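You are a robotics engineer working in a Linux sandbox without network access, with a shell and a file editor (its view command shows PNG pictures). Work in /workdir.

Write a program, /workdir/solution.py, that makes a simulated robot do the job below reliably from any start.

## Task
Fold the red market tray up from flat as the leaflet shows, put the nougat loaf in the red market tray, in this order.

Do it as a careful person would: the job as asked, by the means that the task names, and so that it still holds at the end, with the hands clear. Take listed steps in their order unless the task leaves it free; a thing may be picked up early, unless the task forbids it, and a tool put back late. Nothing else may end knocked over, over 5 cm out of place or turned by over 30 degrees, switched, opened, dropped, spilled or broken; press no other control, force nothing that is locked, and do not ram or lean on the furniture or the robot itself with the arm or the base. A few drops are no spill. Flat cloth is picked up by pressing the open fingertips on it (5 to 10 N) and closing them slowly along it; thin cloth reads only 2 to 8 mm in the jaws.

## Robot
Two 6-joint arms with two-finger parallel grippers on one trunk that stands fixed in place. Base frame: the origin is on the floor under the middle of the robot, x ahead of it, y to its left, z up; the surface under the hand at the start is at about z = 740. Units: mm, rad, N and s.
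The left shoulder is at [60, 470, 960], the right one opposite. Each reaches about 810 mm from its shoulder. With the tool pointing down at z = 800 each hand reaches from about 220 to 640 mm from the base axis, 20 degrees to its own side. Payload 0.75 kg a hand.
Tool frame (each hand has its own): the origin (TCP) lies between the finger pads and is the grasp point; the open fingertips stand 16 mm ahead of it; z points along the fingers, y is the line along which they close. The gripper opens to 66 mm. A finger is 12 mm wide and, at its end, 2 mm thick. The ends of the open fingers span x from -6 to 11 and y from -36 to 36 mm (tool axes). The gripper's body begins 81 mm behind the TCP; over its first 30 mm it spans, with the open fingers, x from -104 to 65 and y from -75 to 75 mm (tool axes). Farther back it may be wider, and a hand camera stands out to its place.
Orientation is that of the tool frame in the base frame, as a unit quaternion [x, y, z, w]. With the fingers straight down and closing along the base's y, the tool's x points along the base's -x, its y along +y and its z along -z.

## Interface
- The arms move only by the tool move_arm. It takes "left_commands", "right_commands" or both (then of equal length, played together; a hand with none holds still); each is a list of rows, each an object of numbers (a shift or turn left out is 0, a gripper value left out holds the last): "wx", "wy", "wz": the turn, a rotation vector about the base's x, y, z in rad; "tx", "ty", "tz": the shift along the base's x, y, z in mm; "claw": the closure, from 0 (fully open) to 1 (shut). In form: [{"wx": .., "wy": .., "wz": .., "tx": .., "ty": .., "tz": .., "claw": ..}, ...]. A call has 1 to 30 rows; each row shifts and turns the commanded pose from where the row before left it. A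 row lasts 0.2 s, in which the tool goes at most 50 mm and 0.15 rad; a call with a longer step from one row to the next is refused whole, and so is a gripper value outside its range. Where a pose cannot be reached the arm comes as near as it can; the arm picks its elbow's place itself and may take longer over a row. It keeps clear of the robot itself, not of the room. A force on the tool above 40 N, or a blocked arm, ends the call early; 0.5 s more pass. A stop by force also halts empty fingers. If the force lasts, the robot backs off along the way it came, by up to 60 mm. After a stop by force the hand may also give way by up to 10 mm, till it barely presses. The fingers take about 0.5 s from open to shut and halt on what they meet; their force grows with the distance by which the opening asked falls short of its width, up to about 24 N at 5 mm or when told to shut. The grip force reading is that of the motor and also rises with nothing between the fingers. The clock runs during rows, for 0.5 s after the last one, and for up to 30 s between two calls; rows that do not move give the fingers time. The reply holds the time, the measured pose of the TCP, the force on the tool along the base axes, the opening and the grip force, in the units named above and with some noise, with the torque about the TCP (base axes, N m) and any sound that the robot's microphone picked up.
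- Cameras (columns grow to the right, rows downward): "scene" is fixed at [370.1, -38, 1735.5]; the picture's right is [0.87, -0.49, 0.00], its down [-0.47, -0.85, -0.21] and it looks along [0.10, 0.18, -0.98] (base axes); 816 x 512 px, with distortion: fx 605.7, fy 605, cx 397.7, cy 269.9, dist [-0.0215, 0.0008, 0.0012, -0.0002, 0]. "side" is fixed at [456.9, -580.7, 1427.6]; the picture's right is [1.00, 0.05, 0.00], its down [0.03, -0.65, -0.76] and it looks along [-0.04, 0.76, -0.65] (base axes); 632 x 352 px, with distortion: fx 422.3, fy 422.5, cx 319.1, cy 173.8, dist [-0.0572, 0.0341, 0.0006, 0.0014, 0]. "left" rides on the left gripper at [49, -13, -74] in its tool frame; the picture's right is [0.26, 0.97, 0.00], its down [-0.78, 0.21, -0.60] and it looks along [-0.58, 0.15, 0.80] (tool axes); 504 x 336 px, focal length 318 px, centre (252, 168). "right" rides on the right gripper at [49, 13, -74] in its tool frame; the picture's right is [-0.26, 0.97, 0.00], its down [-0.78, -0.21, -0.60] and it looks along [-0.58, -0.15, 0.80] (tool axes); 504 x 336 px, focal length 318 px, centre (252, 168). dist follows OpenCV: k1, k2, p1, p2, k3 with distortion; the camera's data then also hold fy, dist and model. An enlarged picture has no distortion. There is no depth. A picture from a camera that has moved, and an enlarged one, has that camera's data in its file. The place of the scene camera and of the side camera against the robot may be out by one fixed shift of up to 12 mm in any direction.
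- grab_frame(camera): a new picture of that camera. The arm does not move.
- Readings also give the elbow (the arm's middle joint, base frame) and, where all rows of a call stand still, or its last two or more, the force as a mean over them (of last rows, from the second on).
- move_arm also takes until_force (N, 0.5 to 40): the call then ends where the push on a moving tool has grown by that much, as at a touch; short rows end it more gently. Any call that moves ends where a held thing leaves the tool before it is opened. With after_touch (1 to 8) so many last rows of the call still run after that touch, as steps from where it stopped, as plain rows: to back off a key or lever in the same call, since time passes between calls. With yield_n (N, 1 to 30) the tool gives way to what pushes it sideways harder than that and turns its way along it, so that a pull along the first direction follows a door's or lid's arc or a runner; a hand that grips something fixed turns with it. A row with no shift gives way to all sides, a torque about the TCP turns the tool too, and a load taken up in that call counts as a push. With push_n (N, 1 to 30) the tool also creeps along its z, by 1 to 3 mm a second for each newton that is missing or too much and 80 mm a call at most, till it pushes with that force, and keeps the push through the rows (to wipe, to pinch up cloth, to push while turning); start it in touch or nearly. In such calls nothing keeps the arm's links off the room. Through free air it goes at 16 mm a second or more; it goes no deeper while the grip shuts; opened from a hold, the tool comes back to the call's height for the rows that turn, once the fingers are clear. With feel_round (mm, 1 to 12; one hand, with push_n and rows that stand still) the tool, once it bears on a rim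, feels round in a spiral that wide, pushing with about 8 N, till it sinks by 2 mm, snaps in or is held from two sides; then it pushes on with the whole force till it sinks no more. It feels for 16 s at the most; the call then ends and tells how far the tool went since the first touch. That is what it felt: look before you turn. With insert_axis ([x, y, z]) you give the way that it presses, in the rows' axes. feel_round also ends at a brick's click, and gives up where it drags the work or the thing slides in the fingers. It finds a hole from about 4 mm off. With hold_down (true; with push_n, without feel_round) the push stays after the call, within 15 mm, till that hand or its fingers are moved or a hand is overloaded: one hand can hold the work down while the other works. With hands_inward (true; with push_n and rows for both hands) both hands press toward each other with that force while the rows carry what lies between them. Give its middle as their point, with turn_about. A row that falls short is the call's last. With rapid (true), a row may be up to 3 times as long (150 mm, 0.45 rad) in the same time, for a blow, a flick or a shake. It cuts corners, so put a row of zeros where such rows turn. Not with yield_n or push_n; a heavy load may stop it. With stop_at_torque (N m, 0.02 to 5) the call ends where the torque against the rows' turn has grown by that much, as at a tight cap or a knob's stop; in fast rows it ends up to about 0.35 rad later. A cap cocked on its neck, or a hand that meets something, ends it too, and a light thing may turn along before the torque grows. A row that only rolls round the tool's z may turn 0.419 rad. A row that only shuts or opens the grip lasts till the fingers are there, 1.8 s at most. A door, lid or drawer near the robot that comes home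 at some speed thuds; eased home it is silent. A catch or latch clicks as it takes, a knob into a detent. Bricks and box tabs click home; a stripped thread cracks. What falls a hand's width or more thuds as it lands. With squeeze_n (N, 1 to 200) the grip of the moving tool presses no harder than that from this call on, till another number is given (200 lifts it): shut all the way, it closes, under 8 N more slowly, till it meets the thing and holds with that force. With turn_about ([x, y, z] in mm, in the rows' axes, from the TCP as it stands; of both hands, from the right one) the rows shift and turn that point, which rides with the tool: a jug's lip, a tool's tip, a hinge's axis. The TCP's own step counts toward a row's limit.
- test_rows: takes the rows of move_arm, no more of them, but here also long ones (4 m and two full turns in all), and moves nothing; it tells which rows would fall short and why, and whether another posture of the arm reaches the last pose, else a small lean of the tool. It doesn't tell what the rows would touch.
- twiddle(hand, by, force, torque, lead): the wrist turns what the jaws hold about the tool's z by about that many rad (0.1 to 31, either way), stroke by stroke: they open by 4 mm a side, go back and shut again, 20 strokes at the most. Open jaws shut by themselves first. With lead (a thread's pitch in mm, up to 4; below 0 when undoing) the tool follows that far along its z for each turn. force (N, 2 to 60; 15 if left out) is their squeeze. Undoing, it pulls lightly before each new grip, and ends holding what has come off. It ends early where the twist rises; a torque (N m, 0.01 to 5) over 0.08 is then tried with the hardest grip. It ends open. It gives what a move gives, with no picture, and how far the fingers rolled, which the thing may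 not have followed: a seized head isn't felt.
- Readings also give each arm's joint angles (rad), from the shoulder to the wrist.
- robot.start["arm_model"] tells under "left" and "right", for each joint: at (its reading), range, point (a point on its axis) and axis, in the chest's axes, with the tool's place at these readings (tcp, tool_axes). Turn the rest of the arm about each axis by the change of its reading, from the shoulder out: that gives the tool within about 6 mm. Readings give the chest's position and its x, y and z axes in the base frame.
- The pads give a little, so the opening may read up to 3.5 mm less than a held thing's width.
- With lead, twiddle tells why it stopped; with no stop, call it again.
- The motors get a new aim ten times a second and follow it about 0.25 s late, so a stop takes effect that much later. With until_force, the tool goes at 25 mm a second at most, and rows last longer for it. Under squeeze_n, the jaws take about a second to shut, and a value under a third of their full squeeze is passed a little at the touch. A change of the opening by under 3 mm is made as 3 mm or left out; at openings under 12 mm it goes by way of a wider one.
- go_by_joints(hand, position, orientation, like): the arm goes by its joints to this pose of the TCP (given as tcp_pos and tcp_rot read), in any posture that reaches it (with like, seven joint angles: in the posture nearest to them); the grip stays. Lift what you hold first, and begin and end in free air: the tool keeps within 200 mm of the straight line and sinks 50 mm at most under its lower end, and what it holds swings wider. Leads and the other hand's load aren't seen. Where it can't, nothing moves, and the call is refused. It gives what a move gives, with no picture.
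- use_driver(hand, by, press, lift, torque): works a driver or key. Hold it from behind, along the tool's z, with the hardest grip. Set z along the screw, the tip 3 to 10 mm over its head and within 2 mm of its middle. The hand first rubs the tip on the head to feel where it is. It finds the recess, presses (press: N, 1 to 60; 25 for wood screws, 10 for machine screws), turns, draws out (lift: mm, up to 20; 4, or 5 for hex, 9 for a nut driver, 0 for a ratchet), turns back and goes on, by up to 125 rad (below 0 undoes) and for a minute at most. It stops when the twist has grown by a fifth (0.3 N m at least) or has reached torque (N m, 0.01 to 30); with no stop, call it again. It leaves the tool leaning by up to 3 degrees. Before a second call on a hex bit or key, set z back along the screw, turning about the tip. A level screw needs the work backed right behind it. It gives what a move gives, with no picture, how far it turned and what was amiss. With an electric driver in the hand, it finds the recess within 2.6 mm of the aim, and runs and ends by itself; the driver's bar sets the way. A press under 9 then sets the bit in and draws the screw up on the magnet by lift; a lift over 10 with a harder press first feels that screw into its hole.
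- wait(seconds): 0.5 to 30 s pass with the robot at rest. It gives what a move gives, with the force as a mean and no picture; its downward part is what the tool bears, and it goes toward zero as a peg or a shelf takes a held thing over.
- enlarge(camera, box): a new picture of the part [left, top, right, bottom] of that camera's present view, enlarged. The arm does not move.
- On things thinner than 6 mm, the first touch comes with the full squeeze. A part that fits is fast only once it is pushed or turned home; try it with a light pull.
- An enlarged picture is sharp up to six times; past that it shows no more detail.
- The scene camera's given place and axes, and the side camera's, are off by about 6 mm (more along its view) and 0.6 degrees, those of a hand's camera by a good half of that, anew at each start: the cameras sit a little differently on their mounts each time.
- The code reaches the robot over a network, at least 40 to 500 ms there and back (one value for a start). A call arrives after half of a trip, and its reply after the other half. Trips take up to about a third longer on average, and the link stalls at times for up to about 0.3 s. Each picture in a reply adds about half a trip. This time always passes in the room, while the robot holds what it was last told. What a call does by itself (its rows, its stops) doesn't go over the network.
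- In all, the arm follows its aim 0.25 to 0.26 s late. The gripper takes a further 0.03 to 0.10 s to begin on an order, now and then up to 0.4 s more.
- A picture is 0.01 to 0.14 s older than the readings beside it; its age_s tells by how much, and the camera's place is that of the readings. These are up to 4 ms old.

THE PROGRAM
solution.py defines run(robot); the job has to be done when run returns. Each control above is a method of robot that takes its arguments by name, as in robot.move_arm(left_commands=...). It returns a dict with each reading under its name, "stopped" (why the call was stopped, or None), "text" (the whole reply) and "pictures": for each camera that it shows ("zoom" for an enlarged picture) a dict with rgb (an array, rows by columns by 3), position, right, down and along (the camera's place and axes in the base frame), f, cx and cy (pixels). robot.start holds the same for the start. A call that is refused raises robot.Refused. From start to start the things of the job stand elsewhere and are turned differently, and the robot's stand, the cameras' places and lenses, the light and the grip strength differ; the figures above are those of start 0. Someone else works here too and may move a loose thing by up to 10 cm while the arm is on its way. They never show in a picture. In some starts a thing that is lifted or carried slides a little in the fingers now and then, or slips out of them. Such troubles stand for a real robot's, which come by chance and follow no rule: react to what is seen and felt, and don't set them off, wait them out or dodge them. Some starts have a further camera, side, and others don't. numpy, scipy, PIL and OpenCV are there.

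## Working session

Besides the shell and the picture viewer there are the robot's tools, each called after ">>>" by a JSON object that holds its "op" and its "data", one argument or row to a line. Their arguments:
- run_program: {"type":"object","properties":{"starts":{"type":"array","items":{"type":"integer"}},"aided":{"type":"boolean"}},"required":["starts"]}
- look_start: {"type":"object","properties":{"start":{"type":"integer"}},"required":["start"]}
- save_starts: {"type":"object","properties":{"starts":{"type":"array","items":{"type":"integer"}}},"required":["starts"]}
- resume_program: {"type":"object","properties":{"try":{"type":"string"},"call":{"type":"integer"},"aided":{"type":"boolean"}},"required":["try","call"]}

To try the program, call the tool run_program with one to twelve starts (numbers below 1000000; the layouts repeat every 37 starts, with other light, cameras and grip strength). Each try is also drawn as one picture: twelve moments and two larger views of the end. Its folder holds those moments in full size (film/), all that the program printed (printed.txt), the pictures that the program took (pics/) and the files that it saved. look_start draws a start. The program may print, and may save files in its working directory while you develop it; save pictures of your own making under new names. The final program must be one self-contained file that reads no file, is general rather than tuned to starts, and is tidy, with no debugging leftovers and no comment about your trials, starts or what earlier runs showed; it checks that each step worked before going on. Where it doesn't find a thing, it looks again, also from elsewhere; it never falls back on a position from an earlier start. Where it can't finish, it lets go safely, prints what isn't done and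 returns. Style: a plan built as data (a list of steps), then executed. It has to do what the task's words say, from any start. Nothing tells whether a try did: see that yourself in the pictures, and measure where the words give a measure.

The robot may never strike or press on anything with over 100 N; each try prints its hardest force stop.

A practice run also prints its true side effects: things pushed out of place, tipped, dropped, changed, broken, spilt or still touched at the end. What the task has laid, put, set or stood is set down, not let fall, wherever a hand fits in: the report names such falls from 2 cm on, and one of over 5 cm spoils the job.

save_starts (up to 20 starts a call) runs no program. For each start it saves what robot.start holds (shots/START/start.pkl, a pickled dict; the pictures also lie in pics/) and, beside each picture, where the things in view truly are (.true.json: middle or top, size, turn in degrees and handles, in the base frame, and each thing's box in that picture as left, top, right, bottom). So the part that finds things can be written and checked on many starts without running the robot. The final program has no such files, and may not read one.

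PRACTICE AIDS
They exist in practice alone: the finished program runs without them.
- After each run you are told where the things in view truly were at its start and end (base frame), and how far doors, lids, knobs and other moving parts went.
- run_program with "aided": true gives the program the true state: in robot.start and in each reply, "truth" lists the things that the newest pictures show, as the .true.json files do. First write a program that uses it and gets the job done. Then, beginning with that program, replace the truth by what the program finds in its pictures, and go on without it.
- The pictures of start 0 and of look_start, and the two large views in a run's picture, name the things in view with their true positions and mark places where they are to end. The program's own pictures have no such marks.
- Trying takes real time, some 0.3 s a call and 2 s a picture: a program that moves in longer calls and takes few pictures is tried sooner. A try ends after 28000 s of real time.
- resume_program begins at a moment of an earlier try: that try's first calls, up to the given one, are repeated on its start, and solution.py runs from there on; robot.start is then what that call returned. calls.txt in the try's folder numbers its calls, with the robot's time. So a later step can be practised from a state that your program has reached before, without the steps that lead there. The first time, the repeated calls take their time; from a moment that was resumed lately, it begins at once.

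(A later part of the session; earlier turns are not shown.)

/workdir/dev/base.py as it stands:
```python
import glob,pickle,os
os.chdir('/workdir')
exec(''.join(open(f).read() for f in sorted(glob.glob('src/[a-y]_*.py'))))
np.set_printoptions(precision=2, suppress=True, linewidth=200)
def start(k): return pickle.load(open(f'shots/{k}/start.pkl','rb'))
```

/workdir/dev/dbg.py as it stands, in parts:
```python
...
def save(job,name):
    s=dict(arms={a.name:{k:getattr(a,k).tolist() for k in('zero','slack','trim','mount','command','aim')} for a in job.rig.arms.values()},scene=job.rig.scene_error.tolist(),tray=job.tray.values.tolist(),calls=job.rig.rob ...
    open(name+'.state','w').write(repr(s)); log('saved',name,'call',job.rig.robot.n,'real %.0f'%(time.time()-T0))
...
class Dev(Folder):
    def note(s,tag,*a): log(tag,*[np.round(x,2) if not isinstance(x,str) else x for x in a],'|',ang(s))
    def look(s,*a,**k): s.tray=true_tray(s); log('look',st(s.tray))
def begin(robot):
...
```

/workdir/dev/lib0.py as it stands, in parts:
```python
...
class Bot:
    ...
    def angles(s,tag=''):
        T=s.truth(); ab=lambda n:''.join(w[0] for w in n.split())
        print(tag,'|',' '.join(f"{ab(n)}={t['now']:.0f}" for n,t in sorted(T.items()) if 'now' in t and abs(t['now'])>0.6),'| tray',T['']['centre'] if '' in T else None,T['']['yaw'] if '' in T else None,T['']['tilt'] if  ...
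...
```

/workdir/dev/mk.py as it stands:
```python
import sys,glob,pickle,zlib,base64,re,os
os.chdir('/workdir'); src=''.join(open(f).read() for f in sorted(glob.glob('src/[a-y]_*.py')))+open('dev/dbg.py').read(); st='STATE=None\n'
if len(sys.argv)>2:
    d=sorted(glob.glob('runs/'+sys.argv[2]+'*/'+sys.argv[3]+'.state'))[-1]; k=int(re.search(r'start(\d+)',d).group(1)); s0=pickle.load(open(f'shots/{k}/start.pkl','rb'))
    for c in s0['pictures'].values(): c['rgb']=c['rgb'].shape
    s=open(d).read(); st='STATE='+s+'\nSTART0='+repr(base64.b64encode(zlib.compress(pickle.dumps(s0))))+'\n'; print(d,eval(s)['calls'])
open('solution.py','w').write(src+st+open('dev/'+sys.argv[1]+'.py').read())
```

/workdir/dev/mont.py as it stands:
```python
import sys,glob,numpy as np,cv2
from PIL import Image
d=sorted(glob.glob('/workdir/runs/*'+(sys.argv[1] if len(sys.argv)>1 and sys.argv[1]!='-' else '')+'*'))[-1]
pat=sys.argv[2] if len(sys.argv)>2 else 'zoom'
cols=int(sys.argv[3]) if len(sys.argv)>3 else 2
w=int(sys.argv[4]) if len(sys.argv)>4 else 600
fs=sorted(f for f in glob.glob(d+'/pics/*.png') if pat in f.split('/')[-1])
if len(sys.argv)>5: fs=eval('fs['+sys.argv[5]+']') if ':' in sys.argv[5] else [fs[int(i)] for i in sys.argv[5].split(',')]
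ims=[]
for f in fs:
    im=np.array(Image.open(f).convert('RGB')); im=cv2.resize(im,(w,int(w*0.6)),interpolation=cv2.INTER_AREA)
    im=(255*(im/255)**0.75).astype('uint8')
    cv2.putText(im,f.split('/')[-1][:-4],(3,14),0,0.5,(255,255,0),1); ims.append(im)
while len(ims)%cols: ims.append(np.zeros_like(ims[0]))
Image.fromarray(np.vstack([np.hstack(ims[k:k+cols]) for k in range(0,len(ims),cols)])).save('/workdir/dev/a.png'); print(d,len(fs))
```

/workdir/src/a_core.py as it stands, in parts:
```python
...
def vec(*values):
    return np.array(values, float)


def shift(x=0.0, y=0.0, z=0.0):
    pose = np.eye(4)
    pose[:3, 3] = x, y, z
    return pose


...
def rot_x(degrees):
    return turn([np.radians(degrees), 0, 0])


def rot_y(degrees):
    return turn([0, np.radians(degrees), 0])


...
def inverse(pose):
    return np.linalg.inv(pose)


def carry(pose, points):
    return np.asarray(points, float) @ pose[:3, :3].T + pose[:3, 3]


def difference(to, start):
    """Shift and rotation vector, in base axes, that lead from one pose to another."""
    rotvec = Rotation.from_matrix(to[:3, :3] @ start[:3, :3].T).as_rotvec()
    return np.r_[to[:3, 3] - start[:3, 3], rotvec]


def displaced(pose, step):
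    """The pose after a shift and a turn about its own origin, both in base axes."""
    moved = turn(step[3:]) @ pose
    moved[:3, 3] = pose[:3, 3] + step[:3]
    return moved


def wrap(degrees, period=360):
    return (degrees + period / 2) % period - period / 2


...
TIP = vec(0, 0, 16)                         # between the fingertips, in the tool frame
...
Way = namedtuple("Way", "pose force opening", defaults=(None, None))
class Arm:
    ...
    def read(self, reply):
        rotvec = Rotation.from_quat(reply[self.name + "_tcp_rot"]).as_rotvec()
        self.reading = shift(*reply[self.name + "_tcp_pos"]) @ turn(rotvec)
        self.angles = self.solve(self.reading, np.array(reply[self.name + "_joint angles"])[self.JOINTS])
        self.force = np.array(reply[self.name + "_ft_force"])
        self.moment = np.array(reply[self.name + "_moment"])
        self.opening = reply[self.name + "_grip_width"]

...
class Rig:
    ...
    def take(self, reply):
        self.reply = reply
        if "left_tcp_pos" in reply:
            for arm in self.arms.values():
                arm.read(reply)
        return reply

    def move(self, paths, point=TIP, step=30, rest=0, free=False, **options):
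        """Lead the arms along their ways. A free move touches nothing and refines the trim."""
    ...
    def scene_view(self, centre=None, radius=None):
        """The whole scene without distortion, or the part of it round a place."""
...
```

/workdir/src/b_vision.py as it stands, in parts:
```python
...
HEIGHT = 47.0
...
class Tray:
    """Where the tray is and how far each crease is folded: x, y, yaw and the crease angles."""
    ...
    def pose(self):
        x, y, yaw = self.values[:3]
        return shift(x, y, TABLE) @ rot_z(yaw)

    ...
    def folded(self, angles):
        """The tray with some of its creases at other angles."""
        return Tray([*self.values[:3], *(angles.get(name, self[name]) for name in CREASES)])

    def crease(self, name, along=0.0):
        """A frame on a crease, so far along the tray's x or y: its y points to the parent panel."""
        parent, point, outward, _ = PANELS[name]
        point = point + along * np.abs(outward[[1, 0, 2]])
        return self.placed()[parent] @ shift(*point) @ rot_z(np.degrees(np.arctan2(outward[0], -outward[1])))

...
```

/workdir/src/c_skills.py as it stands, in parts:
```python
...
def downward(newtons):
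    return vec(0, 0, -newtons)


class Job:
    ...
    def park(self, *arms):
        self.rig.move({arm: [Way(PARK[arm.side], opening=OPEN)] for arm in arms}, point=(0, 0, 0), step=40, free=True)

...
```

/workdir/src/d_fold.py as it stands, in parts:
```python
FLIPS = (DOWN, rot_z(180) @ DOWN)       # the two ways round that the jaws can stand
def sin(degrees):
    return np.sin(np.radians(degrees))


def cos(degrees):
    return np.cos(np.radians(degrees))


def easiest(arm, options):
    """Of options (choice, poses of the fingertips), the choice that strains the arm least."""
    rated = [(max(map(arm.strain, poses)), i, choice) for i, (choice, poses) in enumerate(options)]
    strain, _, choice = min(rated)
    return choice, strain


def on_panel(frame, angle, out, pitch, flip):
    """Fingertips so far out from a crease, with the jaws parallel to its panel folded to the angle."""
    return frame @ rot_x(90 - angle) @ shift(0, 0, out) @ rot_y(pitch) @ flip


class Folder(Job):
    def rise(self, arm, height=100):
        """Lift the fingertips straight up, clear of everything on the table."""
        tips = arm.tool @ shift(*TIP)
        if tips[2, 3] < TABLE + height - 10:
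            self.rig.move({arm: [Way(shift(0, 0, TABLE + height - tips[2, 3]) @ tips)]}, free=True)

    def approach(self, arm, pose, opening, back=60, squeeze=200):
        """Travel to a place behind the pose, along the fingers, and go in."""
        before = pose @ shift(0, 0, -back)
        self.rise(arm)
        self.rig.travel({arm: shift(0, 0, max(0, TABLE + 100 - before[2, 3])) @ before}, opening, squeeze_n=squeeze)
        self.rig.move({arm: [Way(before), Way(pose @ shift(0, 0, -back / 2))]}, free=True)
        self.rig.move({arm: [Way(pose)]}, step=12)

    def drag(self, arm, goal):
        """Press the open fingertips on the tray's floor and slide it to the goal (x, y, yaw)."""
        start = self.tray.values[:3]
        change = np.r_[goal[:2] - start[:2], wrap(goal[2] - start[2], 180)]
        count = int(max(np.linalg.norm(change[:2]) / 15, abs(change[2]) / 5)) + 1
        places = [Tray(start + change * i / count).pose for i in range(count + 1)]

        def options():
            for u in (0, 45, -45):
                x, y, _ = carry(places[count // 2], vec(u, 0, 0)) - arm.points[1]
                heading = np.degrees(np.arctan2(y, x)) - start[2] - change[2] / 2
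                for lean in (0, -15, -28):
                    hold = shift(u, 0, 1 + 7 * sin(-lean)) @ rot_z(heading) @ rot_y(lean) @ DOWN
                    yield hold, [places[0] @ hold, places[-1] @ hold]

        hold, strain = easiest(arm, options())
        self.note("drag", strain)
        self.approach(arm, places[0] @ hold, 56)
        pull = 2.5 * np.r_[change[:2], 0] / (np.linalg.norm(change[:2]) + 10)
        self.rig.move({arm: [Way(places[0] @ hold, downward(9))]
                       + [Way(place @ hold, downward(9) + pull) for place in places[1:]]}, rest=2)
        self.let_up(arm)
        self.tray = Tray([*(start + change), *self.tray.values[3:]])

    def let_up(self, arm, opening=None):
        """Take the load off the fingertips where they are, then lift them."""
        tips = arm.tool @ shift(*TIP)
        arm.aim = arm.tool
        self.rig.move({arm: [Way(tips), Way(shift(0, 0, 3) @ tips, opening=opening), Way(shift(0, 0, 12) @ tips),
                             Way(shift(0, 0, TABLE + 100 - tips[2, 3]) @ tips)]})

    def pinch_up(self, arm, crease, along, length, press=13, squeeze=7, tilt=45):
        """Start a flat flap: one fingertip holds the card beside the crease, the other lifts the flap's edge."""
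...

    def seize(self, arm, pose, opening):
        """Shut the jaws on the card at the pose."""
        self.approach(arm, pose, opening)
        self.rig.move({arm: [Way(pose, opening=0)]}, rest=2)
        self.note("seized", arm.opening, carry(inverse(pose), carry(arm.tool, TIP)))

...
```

View /workdir/dev/a.png

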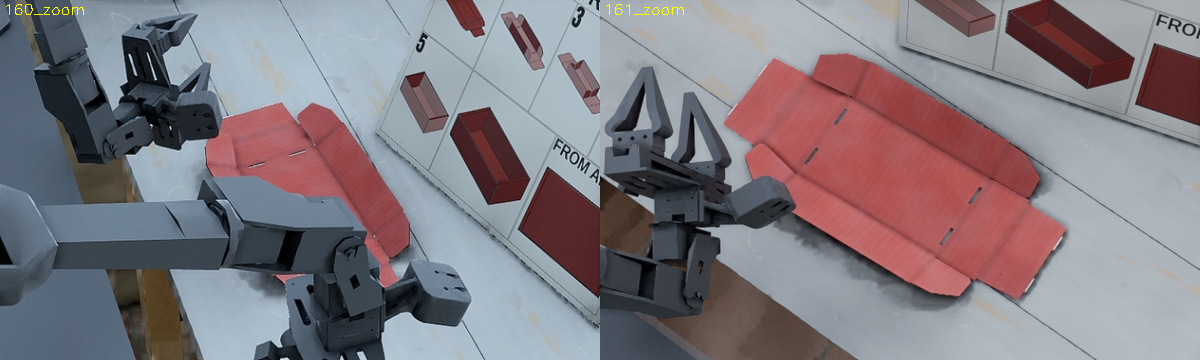

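```bash
cd /workdir && python3 - <<'EOF'
s=open('src/d_fold.py').read()
a=s.index('    def seize(self'); 
s=s[:a]+'''    def seize(self, arm, bite):
        """Slip the lower finger under a flap that stands up a little and shut the jaws on it."""
        self.approach(arm, bite.entry, bite.opening)
        self.rig.move({arm: [Way(bite.touch), Way(bite.touch), Way(bite.shut), Way(bite.shut, opening=0)]}, rest=2)
        self.note("shut", arm.opening, carry(inverse(bite.shut), carry(arm.tool, TIP)))

    def release(self, arm, pose, opening=36):
        """Go to the pose, open the jaws there and draw the fingers off the card."""
        self.rig.move({arm: [Way(pose), Way(pose), Way(pose, opening=opening), Way(pose),
                             Way(pose @ shift(0, 0, -55))]})

    def lift_plans(self, tray, end, side, to=62):
        ear, wall = ("ear", end, side), ("wall", side)
        angle = np.clip(tray[ear] + 26, 50, 75)
        for flip in FLIPS:
            for pitch in (5, 15, 25):
                pitch *= side * end
                bite = bite_of(tray.crease(ear, 70 * side), tray[ear], angle, pitch, flip)
                path = [on_panel(tray.folded({wall: lift}).crease(ear, 70 * side), angle - lift / 12, bite.out, pitch, flip)
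                        for lift in np.linspace(0, to, 13)]
                yield (bite, path), [bite.entry, path[6], path[-1]]

    def lift_wall(self, arm, end, side):
        """Raise a flat long wall by one of its ears, which stands up a little."""
        (bite, path), strain = easiest(arm, self.lift_plans(self.tray, end, side))
        self.note("lift", strain)
        self.seize(arm, bite)
        self.rig.move({arm: [Way(pose) for pose in path]})
        self.note("lifted", arm.opening)
        self.release(arm, path[7])

    def bend_plans(self, tray, side, to):
        rest = tray["wall", side]
        angle = np.clip(rest + 25, 55, 90)
        for flip in FLIPS:
            for along in (0, 55, -55):
                for pitch in (0, 25, -25):
                    frame = tray.crease(("wall", side), along)
                    bite = bite_of(frame, rest, angle, pitch, flip)
                    path = [on_panel(frame, a, bite.out, pitch, flip) for a in (*np.linspace(angle, to, 12), to - 30)]
                    yield (bite, path), [bite.entry, path[6], path[-2]]

    def bend_wall(self, arm, side, to):
        """Take a long wall that stands up a little by its faces and bend it to the angle."""
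        (bite, path), strain = easiest(arm, self.bend_plans(self.tray, side, to))
        self.note("bend", strain, bite.out)
        self.seize(arm, bite)
        self.rig.move({arm: [Way(pose) for pose in path[:-1]]}, rest=1)
        self.note("bent", to, arm.opening, arm.force)
        self.release(arm, path[-1])
'''
s=s.replace('''class Folder(Job):''','''Bite = namedtuple("Bite", "opening entry touch shut out")


def bite_of(frame, rest, angle, pitch, flip):
    """How to grip a flap that rests at one angle with jaws that stand at a steeper one.

    The lower finger goes in clear of the flap's edge, moves up to it and stays there while the
    jaws shut; the fingertips then hold the flap so far out from its crease."""
    gap, slope = HEIGHT * sin(angle - rest), np.tan(np.radians(angle - rest))
    lowest = 1 + 8 * sin(abs(pitch))

    def tips(lower_finger, opening):
        out = max((lowest - lower_finger * cos(angle)) / sin(angle), 8 + lowest)
        return frame @ rot_x(90 - angle) @ shift(0, lower_finger + opening / 2, out) @ rot_y(pitch) @ flip, out

    out = tips(-gap, 0)[1]
    depth = HEIGHT * cos(angle - rest) - out
    opening = abs(depth * slope) + 18
    return Bite(opening, tips(-gap - 8, opening)[0], tips(-gap - 1, opening)[0],
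                tips(-gap - 1, depth * slope + 4)[0], HEIGHT - depth / cos(angle - rest) + 1)


class Folder(Job):''')
s=s.replace('''        self.let_up(arm)
        self.tray = Tray(''','''        aim = places[-1] @ hold
        for _ in range(3):
            miss = difference(places[-1] @ hold, arm.tool @ shift(*TIP)) * (1, 1, 0, 0, 0, 1)
            if np.linalg.norm(miss[:2]) > 3 or abs(miss[5]) > 0.03:
                aim = displaced(aim, miss)
                self.rig.move({arm: [Way(aim, downward(9) + pull)]}, step=10, rest=1)
        self.let_up(arm)
        self.tray = Tray(''')
open('src/d_fold.py','w').write(s)
EOF
cat > dev/reach.py <<'EOF'
exec(open('/workdir/dev/base.py').read())
class R: start=start(1)
job=Folder(R); arm=job.left
def T(x,y,yaw,a={}): return Tray([x,y,yaw]+[0]*12).folded(a)
for yaw in (75,90,105,120):
  for x in (380,410):
    for y in (80,150,220):
        r=[easiest(arm,job.lift_plans(T(x,y,yaw,{('ear',1,s):24}),1,s))[1] for s in (1,-1)]
        r+=[easiest(arm,job.bend_plans(T(x,y,yaw,{('wall',s):a}),s,b))[1] for a,b in((30,105),(72,125)) for s in (1,-1)]
        print(yaw,x,y,np.array(r))
EOF
time python3 dev/reach.py
```

```text
75 380 80 [1.02 1.14 1.46 1.55 0.62 0.87]
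75 380 150 [1.02 1.14 1.46 1.47 0.5  0.51]
75 380 220 [1.03 1.14 1.46 1.05 0.29 0.3 ]
75 410 80 [1.   1.51 0.91 1.61 0.57 0.99]
75 410 150 [0.88 1.46 1.   1.54 0.52 0.76]
75 410 220 [0.81 1.56 1.   1.49 0.34 0.45]
90 380 80 [1.3  1.22 1.8  1.09 0.48 0.69]
90 380 150 [1.3  1.04 1.8  1.07 0.38 0.48]
90 380 220 [1.3  0.81 1.8  0.88 0.31 0.2 ]
90 410 80 [1.21 1.08 1.21 1.48 0.76 0.71]
90 410 150 [1.11 0.94 1.21 1.32 0.45 0.75]
90 410 220 [1.18 0.93 1.21 1.32 0.34 0.24]
105 380 80 [1.9  1.91 1.46 1.11 0.57 0.43]
105 380 150 [1.91 1.65 1.45 0.74 0.33 0.42]
105 380 220 [1.78 1.34 1.16 0.77 0.35 0.18]
105 410 80 [1.52 1.79 1.   1.1  0.47 0.42]
105 410 150 [1.52 1.54 0.86 1.06 0.44 0.47]
105 410 220 [1.52 1.26 0.85 1.05 0.29 0.2 ]
120 380 80 [2.04 1.71 1.01 0.53 0.52 0.28]
120 380 150 [2.12 1.85 0.83 0.48 0.28 0.3 ]
120 380 220 [2.04 1.93 0.77 0.59 0.22 0.18]
120 410 80 [1.64 1.66 0.8  0.84 0.2  0.24]
120 410 150 [1.8  1.93 0.58 0.63 0.29 0.27]
120 410 220 [1.9  1.86 0.25 0.63 0.19 0.18]
real	1m1.638s
user	0m57.117s
sys	0m0.293s
```

```bash
cd /workdir && ls src dev | tr '\n' ' ' && cat dev/top.py && python3 dev/top.py && python3 -c "
from PIL import Image; print(Image.open('/workdir/dev/a.png').size)"
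```

```text
dev: L a.png an1.py an2.py base.py dbg.py e1.py e10.py e11.py e12.py e13.py e14.py e15.py e16.py e17.py e18.py e2.py e3.py e4.py e5.py e6.py e7.py e8.py e9.py fit1.py fit2.py kin.py lib0.py lib1.py lib2.py mk.py mont.py pnp.py reach.py rect.py s0.png s1.png s2.png sheet.py t1.py t2.py top.py  src: a_core.py b_vision.py c_skills.py d_fold.py import pickle,numpy as np,cv2,sys
from PIL import Image
ims=[]
for k in range(37):
    s=pickle.load(open(f'shots/{k}/start.pkl','rb')); c=s['pictures']['scene']
    X,Y=np.meshgrid(np.arange(900,50,-4.),np.arange(600,-500,-4.),indexing='ij')
    P=np.stack([X,Y,X*0+740],-1)-c['position']; z=P@c['along']
    u=c['cx']+c['f']*(P@c['right'])/z; v=c['cy']+c['f']*(P@c['down'])/z
    im=cv2.remap(np.ascontiguousarray(c['rgb']),u.astype('f4'),v.astype('f4'),cv2.INTER_LINEAR)
    px=lambda x,y:(int((600-y)/4),int((900-x)/4))
    cv2.rectangle(im,px(479,248),px(281,-128),(0,255,0),1); cv2.putText(im,str(k),(2,14),0,.5,(255,255,0),2)
    ims.append(cv2.resize(im,None,fx=.75,fy=.75,interpolation=cv2.INTER_AREA))
while len(ims)%7: ims.append(ims[0]*0)
Image.fromarray(np.vstack([np.hstack(ims[k:k+7]) for k in range(0,len(ims),7)])).save('dev/a.png')
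(1442, 960)
```

View /workdir/dev/a.png

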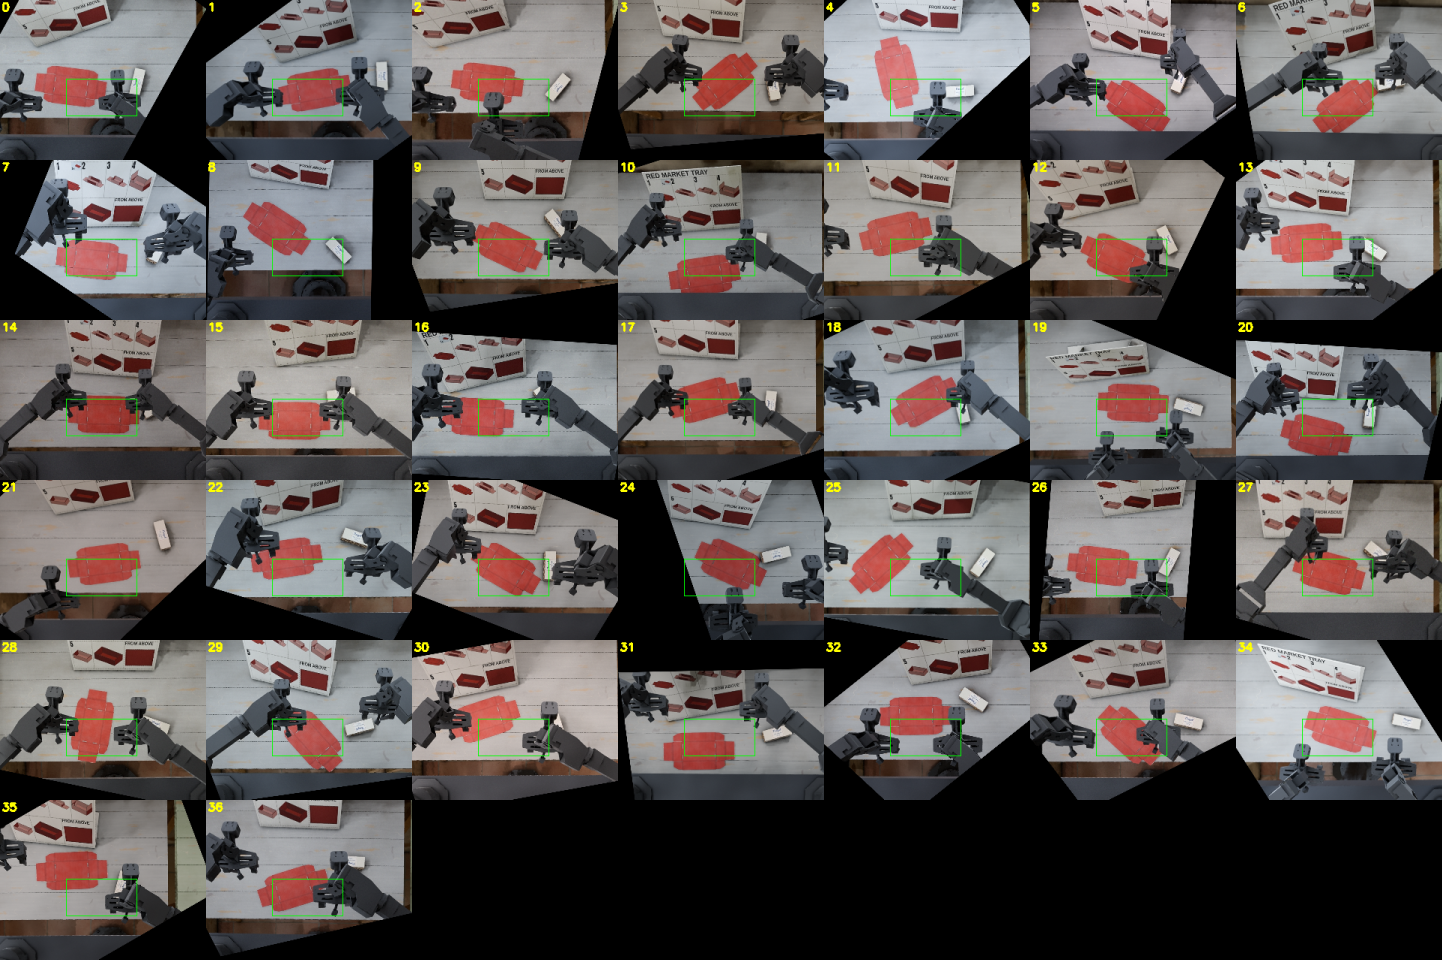

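```bash
cd /workdir
python3 - <<'EOF'
s=open('src/d_fold.py').read()
s=s.replace("    opening = abs(depth * slope) + 18\n    return Bite(opening, tips(-gap - 8, opening)[0]","    opening = depth * slope + 22\n    return Bite(opening, tips(-gap - 10, opening)[0]")
s=s.replace("angle = np.clip(rest + 25, 55, 90)","angle = max(rest, np.clip(rest + 25, 55, 75))")
s=s.replace("            for along in (0, 55, -55):\n                for pitch in (0, 25, -25):\n                    frame","            for along in (0, 55, -55):\n                for pitch in (0, 25, -25):\n                    frame")
s+='''
    def carry_plans(self, tray, places):
        for side in (1, -1):
            if tray["wall", side] > 75:
                for flip in FLIPS:
                    for pitch in (0, 20, -20):
                        grip = inverse(tray.pose) @ on_panel(tray.crease(("wall", side)), tray["wall", side], 18, pitch, flip)
                        path = [place @ grip for place in places]
                        yield path, path[::max(1, len(path) // 8)] + path[-1:]

    def slide(self, arm, goal, turns):
        """Take the tray by a long wall and slide it to the goal (x, y), turning it by one of the angles."""
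        start = self.tray.values[:3]

        def options():
            for angle in turns:
                change = np.r_[goal[:2] - start[:2], angle]
                count = int(max(np.linalg.norm(change[:2]) / 20, abs(angle) / 6)) + 1
                for path, poses in self.carry_plans(self.tray, [Tray(start + change * i / count).pose for i in range(count + 1)]):
                    yield (path, change), poses

        (path, change), strain = easiest(arm, options())
        self.note("slide", strain)
        self.approach(arm, path[0], 34)
        self.rig.move({arm: [Way(path[0], opening=0)]}, rest=2)
        self.rig.move({arm: [Way(shift(0, 0, 1) @ pose) for pose in path]})
        self.release(arm, path[-1])
        self.tray = Tray([*(start + change), *self.tray.values[3:]])
'''
open('src/d_fold.py','w').write(s)
EOF
cat > dev/e18.py <<'EOF'
def wall(job,end,s):
    arm=job.left
    job.pinch_up(arm,('ear',end,s),68*s,48); job.look()
    job.lift_wall(arm,end,s); job.look()
    to=105
    for i in range(3):
        job.bend_wall(arm,s,to); job.look(); r=job.tray['wall',s]
        if r>86 or r<50: break
        to=min(130,to+(88.5-r)*1.05)
def run(robot):
    job=begin(robot); rig,arm=job.rig,job.left; S=vec(385,200,90)
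    job.drag(arm,S); job.look()
    wall(job,1,-1); save(job,'wall1')
    if job.tray['wall',-1]>75:
        d=wrap(270-job.tray.values[2]); job.slide(arm,S,(d%360,d%360-360)); job.look()
        wall(job,-1,1)
    job.rise(arm); job.park(arm); side(job,200); job.rig.scene_view(job.tray.pose[:3,3],200); save(job,'walls')
EOF
python3 dev/mk.py e18 018 st1
```

```text
runs/018_start1/st1.state 38
```

>>> {"op": "resume_program", "data": {
  "try": "runs/018_start1",
  "call": 38,
  "aided": true
}}

```text
start 1: the program ran to its end; ended at 201 s after 49 calls; force stops 0; side effects: none; picture: runs/030_start1/film.png
truly, at the start (base frame, mm): red market tray middle [423.0, 8.0, 741.0], turned 100.0 degrees; nougat loaf middle [489.0, -341.0, 757.0], turned -178.0 degrees; red market tray inside top [419.0, 7.0, 742.0], turned 100.0 degrees; red market tray right back ear middle [331.0, 104.0, 741.0], turned to 0.0 degrees (shut 90.0, open 0.0); red market tray right outer wall middle [403.0, 121.0, 741.0], turned to 0.0 degrees (shut 90.0, open 0.0); red market tray right wall top middle [398.0, 146.0, 741.0], turned to -0.0 degrees (shut 90.0, open 0.0); red market tray right inner wall middle [394.0, 171.0, 741.0], turned to -0.0 degrees (shut 90.0, open 0.0); red market tray back wall middle [348.0, -5.0, 741.0], turned to -0.0 degrees (shut 90.0, open 0.0); red market tray right front ear middle [476.0, 130.0, 741.0], turned to 0.0 degrees (shut 90.0, open 0.0); red market tray front wall middle [497.0, 21.0, 741.0], turned to -0.0 degrees (shut 90.0, open 0.0); red market tray left back ear middle [370.0, -114.0, 741.0], turned to 0.0 degrees (shut 90.0, open 0.0); red market tray left inner wall middle [452.0, -155.0, 741.0], turned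 to -0.0 degrees (shut 90.0, open 0.0); red market tray left wall top middle [448.0, -130.0, 741.0], turned to -0.0 degrees (shut 90.0, open 0.0); red market tray left outer wall middle [443.0, -105.0, 741.0], turned to 0.0 degrees (shut 90.0, open 0.0); red market tray left front ear middle [515.0, -88.0, 741.0], turned to -0.0 degrees (shut 90.0, open 0.0); leaflet middle [714.0, 13.0, 873.0], turned -74.0 degrees
truly, at the end (base frame, mm): red market tray middle [396.0, 187.0, 741.0], turned 95.0 degrees; nougat loaf middle [489.0, -341.0, 757.0], turned -178.0 degrees; red market tray inside top [392.0, 187.0, 742.0], turned 95.0 degrees; red market tray right inner wall middle [381.0, 352.0, 742.0], turned to 1.2 degrees (shut 90.0, open 0.0); red market tray right wall top middle [383.0, 327.0, 741.0], turned to 1.2 degrees (shut 90.0, open 0.0); red market tray right back ear middle [312.0, 291.0, 742.0], turned to 1.1 degrees (shut 90.0, open 0.0); red market tray right outer wall middle [385.0, 301.0, 741.0], turned to -0.0 degrees (shut 90.0, open 0.0); red market tray right front ear middle [441.0, 302.0, 763.0], turned to 11.8 degrees (shut 90.0, open 0.0); red market tray back wall middle [320.0, 180.0, 741.0], turned to 0.7 degrees (shut 90.0, open 0.0); red market tray front wall middle [456.0, 192.0, 763.0], turned to 70.3 degrees (shut 90.0, open 0.0); red market tray left back ear middle [332.0, 70.0, 742.0], turned to 1.2 degrees (shut 90.0, open 0.0); red market tray left front ear middle [465.0, 82.0, 762.0], turned to -0.3 degrees (shut 90.0, open 0.0); red market tray left outer wall middle [406.0, 73.0, 741.0], turned to 0.6 degrees (shut 90.0, open 0.0)
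truly, parts that move: red market tray right back ear turns from 90 (shut) to 0 (open) degrees: 0 at the start, 0 to 1.4 on the way, 1.1 at the end; red market tray right outer wall turns from 90 (shut) to 0 (open) degrees: 0 at the start, -3.1 to 1.2 on the way, -0 at the end; red market tray right wall top turns from 90 (shut) to 0 (open) degrees: -0 at the start, -0 to 3.2 on the way, 1.2 at the end; red market tray right inner wall turns from 90 (shut) to 0 (open) degrees: -0 at the start, -0 to 1.3 on the way, 1.2 at the end; red market tray back wall turns from 90 (shut) to 0 (open) degrees: -0 at the start, -0 to 0.8 on the way, 0.7 at the end; red market tray right front ear turns from 90 (shut) to 0 (open) degrees: 0 at the start, 0 to 55.8 on the way, 11.8 at the end; red market tray front wall turns from 90 (shut) to 0 (open) degrees: -0 at the start, -0 to 129.6 on the way, 70.3 at the end; red market tray left back ear turns from 90 (shut) to 0 (open) degrees: 0 at the start, 0 to 1.4 on the way, 1.2 at the end
```

```bash
cd /workdir && dev/L; python3 dev/mont.py - zoom 2 600 -2:
```

```text
runs/030_start1/
drag 0.38 | @413,127/96 
look @391,189/93 
pinch 0.76 | @391,189/93 
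pinched 1.25 64.3 | @391,189/93 
tilted 57.0 | @391,189/93 e+-=56
look @392,188/93 e+-=24
lift 0.98 | @392,188/93 e+-=24
shut 1.8 [-1.2 11.1 -1.7] | @391,185/92 e+-=42 tilt1
lifted 0.8 | @396,185/93 w-=61 e+-=44 tilt1
look @395,182/96 w-=29 e+-=24
bend 1.06 18.7 | @395,182/96 w-=29 e+-=24
shut 2.5 [ 0.6  7.8 -6.4] | @399,181/95 w-=45 e+-=24
bent 105 1.3 [-0.2 -0.8  9.9] | @399,181/95 w-=102 e+-=24 o+=-3 t+=3 tilt1
look @398,181/96 w-=51 e+-=24
bend 0.64 10.85 | @398,181/96 w-=51 e+-=24
shut 0.8 [-4.2 -2.5 -4.9] | @411,180/95 w-=74 e+-=24
bent 130 0.8 [0.3 0.4 5.9] | @403,182/98 w-=130 e+-=3
look @396,184/96 w-=67 e+-=13
bend 0.65 10.1 | @396,184/96 w-=67 e+-=13
shut 0.8 [-2.6 -1.5 -3.4] | @402,184/95 w-=74 e+-=13
bent 130 0.8 [-1.3 -0.4  6.1] | @404,184/97 w-=129
look @396,187/95 w-=70 e+-=12
saved wall1 call 83 real 67
saved walls call 87 real 74
/workdir/runs/030_start1 2
```

```bash
cd /workdir && python3 - <<'EOF'
s=open('src/d_fold.py').read()
s=s.replace("def bend_wall(self, arm, side, to):","def bend_wall(self, arm, side, to, dwell=0):")
s=s.replace('''        self.note("bent", to, arm.opening, arm.force)
''','''        if dwell:
            self.rig.take(self.rig.robot.wait(seconds=dwell))
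        self.note("bent", to, arm.opening, arm.force)
''')
open('src/d_fold.py','w').write(s)
EOF
cat > dev/e19.py <<'EOF'
def run(robot):
    job=begin(robot); rig,arm=job.rig,job.left
    for to,dw in((115,10),(115,30),(130,10),(130,30),(140,0)):
        job.bend_wall(arm,-1,to,dw); job.look()
        if job.tray['wall',-1]>95: break
    rig.take(rig.robot.wait(seconds=30)); job.look()
EOF
python3 dev/mk.py e19 030 wall1
```

```text
runs/030_start1/wall1.state 83
```

>>> {"op": "resume_program", "data": {
  "try": "runs/030_start1",
  "call": 83,
  "aided": true
}}

```text
start 1: the program ran to its end; ended at 400 s after 41 calls; force stops 0; side effects: none; picture: runs/031_start1/film.png
truly, at the start (base frame, mm): red market tray middle [423.0, 8.0, 741.0], turned 100.0 degrees; nougat loaf middle [489.0, -341.0, 757.0], turned -178.0 degrees; red market tray inside top [419.0, 7.0, 742.0], turned 100.0 degrees; red market tray right back ear middle [331.0, 104.0, 741.0], turned to 0.0 degrees (shut 90.0, open 0.0); red market tray right outer wall middle [403.0, 121.0, 741.0], turned to 0.0 degrees (shut 90.0, open 0.0); red market tray right wall top middle [398.0, 146.0, 741.0], turned to -0.0 degrees (shut 90.0, open 0.0); red market tray right inner wall middle [394.0, 171.0, 741.0], turned to -0.0 degrees (shut 90.0, open 0.0); red market tray back wall middle [348.0, -5.0, 741.0], turned to -0.0 degrees (shut 90.0, open 0.0); red market tray right front ear middle [476.0, 130.0, 741.0], turned to 0.0 degrees (shut 90.0, open 0.0); red market tray front wall middle [497.0, 21.0, 741.0], turned to -0.0 degrees (shut 90.0, open 0.0); red market tray left back ear middle [370.0, -114.0, 741.0], turned to 0.0 degrees (shut 90.0, open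 0.0); red market tray left inner wall middle [452.0, -155.0, 741.0], turned to -0.0 degrees (shut 90.0, open 0.0); red market tray left wall top middle [448.0, -130.0, 741.0], turned to -0.0 degrees (shut 90.0, open 0.0); red market tray left outer wall middle [443.0, -105.0, 741.0], turned to 0.0 degrees (shut 90.0, open 0.0); red market tray left front ear middle [515.0, -88.0, 741.0], turned to -0.0 degrees (shut 90.0, open 0.0); leaflet middle [714.0, 13.0, 873.0], turned -74.0 degrees
truly, at the end (base frame, mm): red market tray middle [424.0, 190.0, 741.0], turned 90.0 degrees; nougat loaf middle [489.0, -341.0, 757.0], turned -178.0 degrees; red market tray inside top [420.0, 190.0, 742.0], turned 90.0 degrees; red market tray front wall middle [482.0, 190.0, 764.0], turned to 77.2 degrees (shut 90.0, open 0.0); red market tray left front ear middle [481.0, 79.0, 762.0], turned to -0.3 degrees (shut 90.0, open 0.0); red market tray right front ear middle [477.0, 300.0, 763.0], turned to 9.9 degrees (shut 90.0, open 0.0); red market tray back wall middle [349.0, 190.0, 741.0], turned to 0.5 degrees (shut 90.0, open 0.0); red market tray left outer wall middle [424.0, 75.0, 741.0], turned to -0.2 degrees (shut 90.0, open 0.0); red market tray right outer wall middle [424.0, 304.0, 741.0], turned to -0.1 degrees (shut 90.0, open 0.0); red market tray left wall top middle [424.0, 49.0, 741.0], turned to 0.6 degrees (shut 90.0, open 0.0); red market tray right wall top middle [424.0, 330.0, 741.0], turned to 1.1 degrees (shut 90.0, open 0.0); red market tray left back ear middle [350.0, 79.0, 742.0], turned to 1.0 degrees (shut 90.0, open 0.0); red market tray right back ear middle [350.0, 300.0, 742.0], turned to 1.2 degrees (shut 90.0, open 0.0); red market tray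 left inner wall middle [424.0, 24.0, 741.0], turned to -0.1 degrees (shut 90.0, open 0.0); red market tray right inner wall middle [424.0, 355.0, 742.0], turned to 0.9 degrees (shut 90.0, open 0.0); leaflet middle [714.0, 13.0, 873.0], turned -74.0 degrees
truly, parts that move: red market tray right back ear turns from 90 (shut) to 0 (open) degrees: 0 at the start, 0 to 1.4 on the way, 1.2 at the end; red market tray right outer wall turns from 90 (shut) to 0 (open) degrees: 0 at the start, -3.6 to 1.2 on the way, -0.1 at the end; red market tray right wall top turns from 90 (shut) to 0 (open) degrees: -0 at the start, -0 to 3.2 on the way, 1.1 at the end; red market tray right inner wall turns from 90 (shut) to 0 (open) degrees: -0 at the start, -0 to 1.3 on the way, 0.9 at the end; red market tray back wall turns from 90 (shut) to 0 (open) degrees: -0 at the start, -0 to 0.8 on the way, 0.5 at the end; red market tray right front ear turns from 90 (shut) to 0 (open) degrees: 0 at the start, 0 to 55.8 on the way, 9.9 at the end; red market tray front wall turns from 90 (shut) to 0 (open) degrees: -0 at the start, -0 to 130.1 on the way, 77.2 at the end; red market tray left back ear turns from 90 (shut) to 0 (open) degrees: 0 at the start, 0 to 1.4 on the way, 1 at the end
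```

```bash
cd /workdir && dev/L
```

```text
runs/031_start1/
bend 0.75 13.42 | @396,187/95 w-=70 e+-=12
shut 0.8 [ 0.9  0.1 -2.8] | @402,188/94 w-=74 e+-=12
bent 115 0.8 [ 2.1 -2.9 -1.8] | @402,188/94 w-=115 e+-=8 o+=-2 t+=2 tilt1
look @401,188/94 w-=70 e+-=12
bend 0.76 10.03 | @401,188/94 w-=70 e+-=12
shut 0.8 [-0.5 -0.2 -2.6] | @407,188/94 w-=74 e+-=12
bent 115 0.8 [ 1.  -1.   0.3] | @406,189/94 w-=114 e+-=9 o+=-3 t+=2 tilt1
look @406,190/93 w-=70 e+-=12
bend 0.72 10.03 | @406,190/93 w-=70 e+-=12
shut 0.8 [-1.1 -1.8 -1.6] | @410,190/93 w-=75 e+-=12
bent 130 0.8 [ 1.6 -1.2  5.4] | @411,193/94 w-=130
look @409,194/92 w-=77 e+-=10
bend 0.75 10.0 | @409,194/92 w-=77 e+-=10
shut 0.8 [-1.3 -0.3 -3.4] | @413,195/92 w-=77 e+-=10
bent 130 0.8 [ 0.9 -1.1  5.2] | @415,198/93 w-=130
look @414,200/91 w-=77 e+-=10
bend 0.86 10.0 | @414,200/91 w-=77 e+-=10
shut 0.8 [ 1.7  1.5 -1.5] | @417,200/91 w-=78 e+-=10
bent 140 0.8 [ 1.6 -2.5  3.3] | @421,200/91 w-=118 e+-=9 o+=-3 t+=2 tilt1
look @424,190/90 w-=77 e+-=10
look @424,190/90 w-=77 e+-=10
```

```bash
cd /workdir
python3 - <<'EOF'
s=open('src/d_fold.py').read()
s=s.replace('''        self.rig.move({arm: [Way(pose) for pose in path]})
        self.note("lifted", arm.opening)''','''        self.rig.move({arm: [Way(pose) for pose in path]}, rest=12)
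        self.note("lifted", arm.opening)''')
s=s.replace("(*np.linspace(angle, to, 12), to - 30)]","(*np.linspace(angle, to, 12), 0.66 * to - 4)]")
s=s.replace('''        self.rig.move({arm: [Way(pose), Way(pose), Way(pose, opening=opening), Way(pose),''','''        self.rig.move({arm: [Way(pose), Way(pose), Way(pose, opening=opening), Way(pose),''')
s+='''
    def hold(self, arm, end):
        """Grip a long wall away from an end, and set it upright; gives the fingertips' pose."""
        def options():
            for side in (1, -1):
                frame = self.tray.crease(("wall", side), -50 * end)
                for flip in FLIPS:
                    for pitch in (30, 40):
                        poses = [on_panel(frame, a, 12, pitch * end * side, flip) for a in (self.tray["wall", side], 92)]
                        yield (side, poses), poses

        (side, poses), strain = easiest(arm, options())
        self.note("hold", strain, side)
        self.approach(arm, poses[0], 30)
        self.rig.move({arm: [Way(poses[0], opening=0)] * 3 + [Way(poses[1])]})
        self.tray["wall", side] = 92
        return poses

    def tuck_ear(self, arm, end, side, to=131):
        ear = "ear", end, side
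        rest = self.tray[ear]

        def options():
            frame = self.tray.crease(ear, 68 * side)
            for flip in FLIPS:
                path = [on_panel(frame, a, 33, 90 * side * end, flip) for a in (*np.linspace(rest, to, 16), 85)]
                yield path, path[::5]

        path, strain = easiest(arm, options())
        self.note("ear", strain)
        self.approach(arm, path[0], 34)
        self.rig.move({arm: [Way(path[0], opening=0)] * 3 + [Way(pose) for pose in path[1:-1]]})
        self.rig.take(self.rig.robot.wait(seconds=4))
        self.note("tucked", arm.opening, carry(inverse(path[-2]), carry(arm.tool, TIP)))
        self.release(arm, path[-1], 20)
'''
open('src/d_fold.py','w').write(s)
EOF
cat > dev/e18.py <<'EOF'
def wall(job,end,s):
    arm=job.left
    job.pinch_up(arm,('ear',end,s),68*s,48); job.look()
    job.lift_wall(arm,end,s); job.look()
    for i in range(2):
        job.bend_wall(arm,s,131,5); job.look(); r=job.tray['wall',s]
        if r>74: break
def run(robot):
    job=begin(robot); rig,arm=job.rig,job.left; S=vec(385,200,90); job.look()
    job.bend_wall(arm,-1,131,5); job.look()
    d=wrap(270-job.tray.values[2]); job.slide(arm,S,(d%360,d%360-360)); job.look()
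    wall(job,-1,1)
    job.rise(arm); job.park(arm); side(job,200); job.rig.scene_view(job.tray.pose[:3,3],200); save(job,'walls')
    job.hold(job.right,-1); job.look()
    for s in(1,-1): job.tuck_ear(arm,-1,s); job.look()
    job.rise(arm); side(job,150); job.rig.scene_view(job.tray.pose[:3,3],200); save(job,'ears')
EOF
python3 dev/mk.py e18 030 wall1
```

```text
runs/030_start1/wall1.state 83
```

>>> {"op": "resume_program", "data": {
  "try": "runs/030_start1",
  "call": 83,
  "aided": true
}}

```text
start 1: the program ran to its end; ended at 432 s after 78 calls; force stops 0; side effects: market tray front is still touched; market tray right front ear is still touched; picture: runs/032_start1/film.png
truly, at the start (base frame, mm): red market tray middle [423.0, 8.0, 741.0], turned 100.0 degrees; nougat loaf middle [489.0, -341.0, 757.0], turned -178.0 degrees; red market tray inside top [419.0, 7.0, 742.0], turned 100.0 degrees; red market tray right back ear middle [331.0, 104.0, 741.0], turned to 0.0 degrees (shut 90.0, open 0.0); red market tray right outer wall middle [403.0, 121.0, 741.0], turned to 0.0 degrees (shut 90.0, open 0.0); red market tray right wall top middle [398.0, 146.0, 741.0], turned to -0.0 degrees (shut 90.0, open 0.0); red market tray right inner wall middle [394.0, 171.0, 741.0], turned to -0.0 degrees (shut 90.0, open 0.0); red market tray back wall middle [348.0, -5.0, 741.0], turned to -0.0 degrees (shut 90.0, open 0.0); red market tray right front ear middle [476.0, 130.0, 741.0], turned to 0.0 degrees (shut 90.0, open 0.0); red market tray front wall middle [497.0, 21.0, 741.0], turned to -0.0 degrees (shut 90.0, open 0.0); red market tray left back ear middle [370.0, -114.0, 741.0], turned to 0.0 degrees (shut 90.0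, open 0.0); red market tray left inner wall middle [452.0, -155.0, 741.0], turned to -0.0 degrees (shut 90.0, open 0.0); red market tray left wall top middle [448.0, -130.0, 741.0], turned to -0.0 degrees (shut 90.0, open 0.0); red market tray left outer wall middle [443.0, -105.0, 741.0], turned to 0.0 degrees (shut 90.0, open 0.0); red market tray left front ear middle [515.0, -88.0, 741.0], turned to -0.0 degrees (shut 90.0, open 0.0); leaflet middle [714.0, 13.0, 873.0], turned -74.0 degrees
truly, at the end (base frame, mm): red market tray middle [422.0, 186.0, 744.0], turned -92.0 degrees; nougat loaf middle [489.0, -341.0, 757.0], turned -178.0 degrees; red market tray inside top [426.0, 186.0, 745.0], turned -92.0 degrees; red market tray right front ear middle [372.0, 78.0, 762.0], turned to 15.8 degrees (shut 90.0, open 0.0); red market tray front wall middle [370.0, 187.0, 768.0], turned to 91.5 degrees (shut 90.0, open 0.0); red market tray right outer wall middle [417.0, 72.0, 741.0], turned to 1.9 degrees (shut 90.0, open 0.0); red market tray left front ear middle [394.0, 285.0, 769.0], turned to 64.7 degrees (shut 90.0, open 0.0); red market tray left back ear middle [468.0, 278.0, 776.0], turned to 73.8 degrees (shut 90.0, open 0.0); red market tray right wall top middle [416.0, 46.0, 741.0], turned to 0.3 degrees (shut 90.0, open 0.0); red market tray left outer wall middle [426.0, 301.0, 747.0], turned to -1.7 degrees (shut 90.0, open 0.0); red market tray left wall top middle [427.0, 326.0, 747.0], turned to 1.2 degrees (shut 90.0, open 0.0); red market tray right inner wall middle [415.0, 21.0, 741.0], turned to -0.0 degrees (shut 90.0, open 0.0); red market tray right back ear middle [480.0, 73.0, 760.0], turned to -0.9 degrees (shut 90.0, open 0.0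); red market tray left inner wall middle [428.0, 352.0, 748.0], turned to 1.1 degrees (shut 90.0, open 0.0); red market tray back wall middle [484.0, 183.0, 765.0], turned to 63.1 degrees (shut 90.0, open 0.0); leaflet middle [651.0, -109.0, 873.0], turned -40.0 degrees
truly, parts that move: red market tray right back ear turns from 90 (shut) to 0 (open) degrees: 0 at the start, -1 to 1.1 on the way, -0.9 at the end; red market tray right outer wall turns from 90 (shut) to 0 (open) degrees: 0 at the start, -0.4 to 1.9 on the way, 1.9 at the end; red market tray right wall top turns from 90 (shut) to 0 (open) degrees: -0 at the start, -0.3 to 1.4 on the way, 0.3 at the end; red market tray right inner wall turns from 90 (shut) to 0 (open) degrees: -0 at the start, -0 to 1.2 on the way, -0 at the end; red market tray back wall turns from 90 (shut) to 0 (open) degrees: -0 at the start, -0.4 to 126.1 on the way, 63.1 at the end; red market tray right front ear turns from 90 (shut) to 0 (open) degrees: 0 at the start, 0 to 15.9 on the way, 15.8 at the end; red market tray front wall turns from 90 (shut) to 0 (open) degrees: -0 at the start, -0 to 130.9 on the way, 91.5 at the end; red market tray left back ear turns from 90 (shut) to 0 (open) degrees: 0 at the start, 0 to 128.3 on the way, 73.8 at the end
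```

```bash
cd /workdir && dev/L; python3 dev/mont.py - zoom 2 600 -4:
```

```text
runs/032_start1/
look @396,187/95 w-=70 e+-=12
bend 0.65 10.03 | @396,187/95 w-=70 e+-=12
shut 0.8 [ 1.8  2.  -1.4] | @404,187/95 w-=75 e+-=12
bent 131 0.8 [ 1.7 -1.7  4.6] | @401,188/96 w-=131
look @402,189/95 w-=77 e+-=10
slide 0.76 | @402,189/95 w-=77 e+-=10
look @388,196/-90 w-=77 e+-=10
pinch 0.76 | @388,196/-90 w-=77 e+-=10
pinched 1.6 63.4 | @388,197/-90 w-=77 e+-=10
tilted 56.6 | @389,197/-90 e-+=56 w-=77 e+-=10
look @390,195/-90 e-+=25 w-=77 e+-=10
lift 0.88 | @390,195/-90 e-+=25 w-=77 e+-=10
shut 1.8 [-0.5 11.1 -1.8] | @389,191/-91 e-+=42 w-=77 e+-=10
lifted 0.8 | @394,189/-90 w+=60 e-+=45 w-=77 e+-=10 tilt1
look @394,189/-88 w+=31 e-+=26 w-=77 e+-=10
bend 1.07 17.0 | @394,189/-88 w+=31 e-+=26 w-=77 e+-=10
shut 1.8 [ 2.8  6.3 -9. ] | @401,187/-89 w+=49 e-+=25 w-=77 e+-=10
bent 131 0.8 [ 0.6 -2.2  0.4] | @401,188/-89 w+=116 e-+=20 w-=77 e+-=10 o+=2 o-=-8 t-=5 i-=2 tilt2
look @405,184/-91 w+=61 e-+=19 w-=76 e+-=10
bend 0.76 10.26 | @405,184/-91 w+=61 e-+=19 w-=76 e+-=10
shut 1.0 [-3.   0.3 -7.6] | @416,180/-95 w+=75 e-+=19 w-=76 e+-=10
bent 131 0.8 [-2.3  1.5 20.5] | @419,174/-92 w+=126 w-=76 e+-=10 tilt8
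look @414,182/-91 w+=74 e-+=10 w-=76 e+-=10
saved walls call 138 real 104
hold 1.08 -1 | @414,182/-91 w+=74 e-+=10 w-=76 e+-=10
look @420,185/-92 w+=74 e-+=10 w-=92 e+-=10
ear 0.62 | @420,185/-92 w+=74 e-+=10 w-=92 e+-=10 tilt1
tucked 1.0 [-4.4  6.  -6.3] | @420,187/-92 w+=58 e-+=128 w-=92 e+-=10 o+=2 tilt2
look @419,186/-92 w+=63 e-+=74 w-=92 e+-=10
ear 0.48 | @419,186/-92 w+=63 e-+=74 w-=92 e+-=10 tilt1
tucked 5.0 [-3.1 16.1 -3.4] | @427,183/-96 w+=63 e-+=74 w-=85 e+-=16 e--=112 o-=-2 tilt1
look @422,186/-92 w+=63 e-+=74 w-=91 e+-=16 e--=65 o+=2 o-=-2
saved ears call 161 real 160
/workdir/runs/032_start1 4
```

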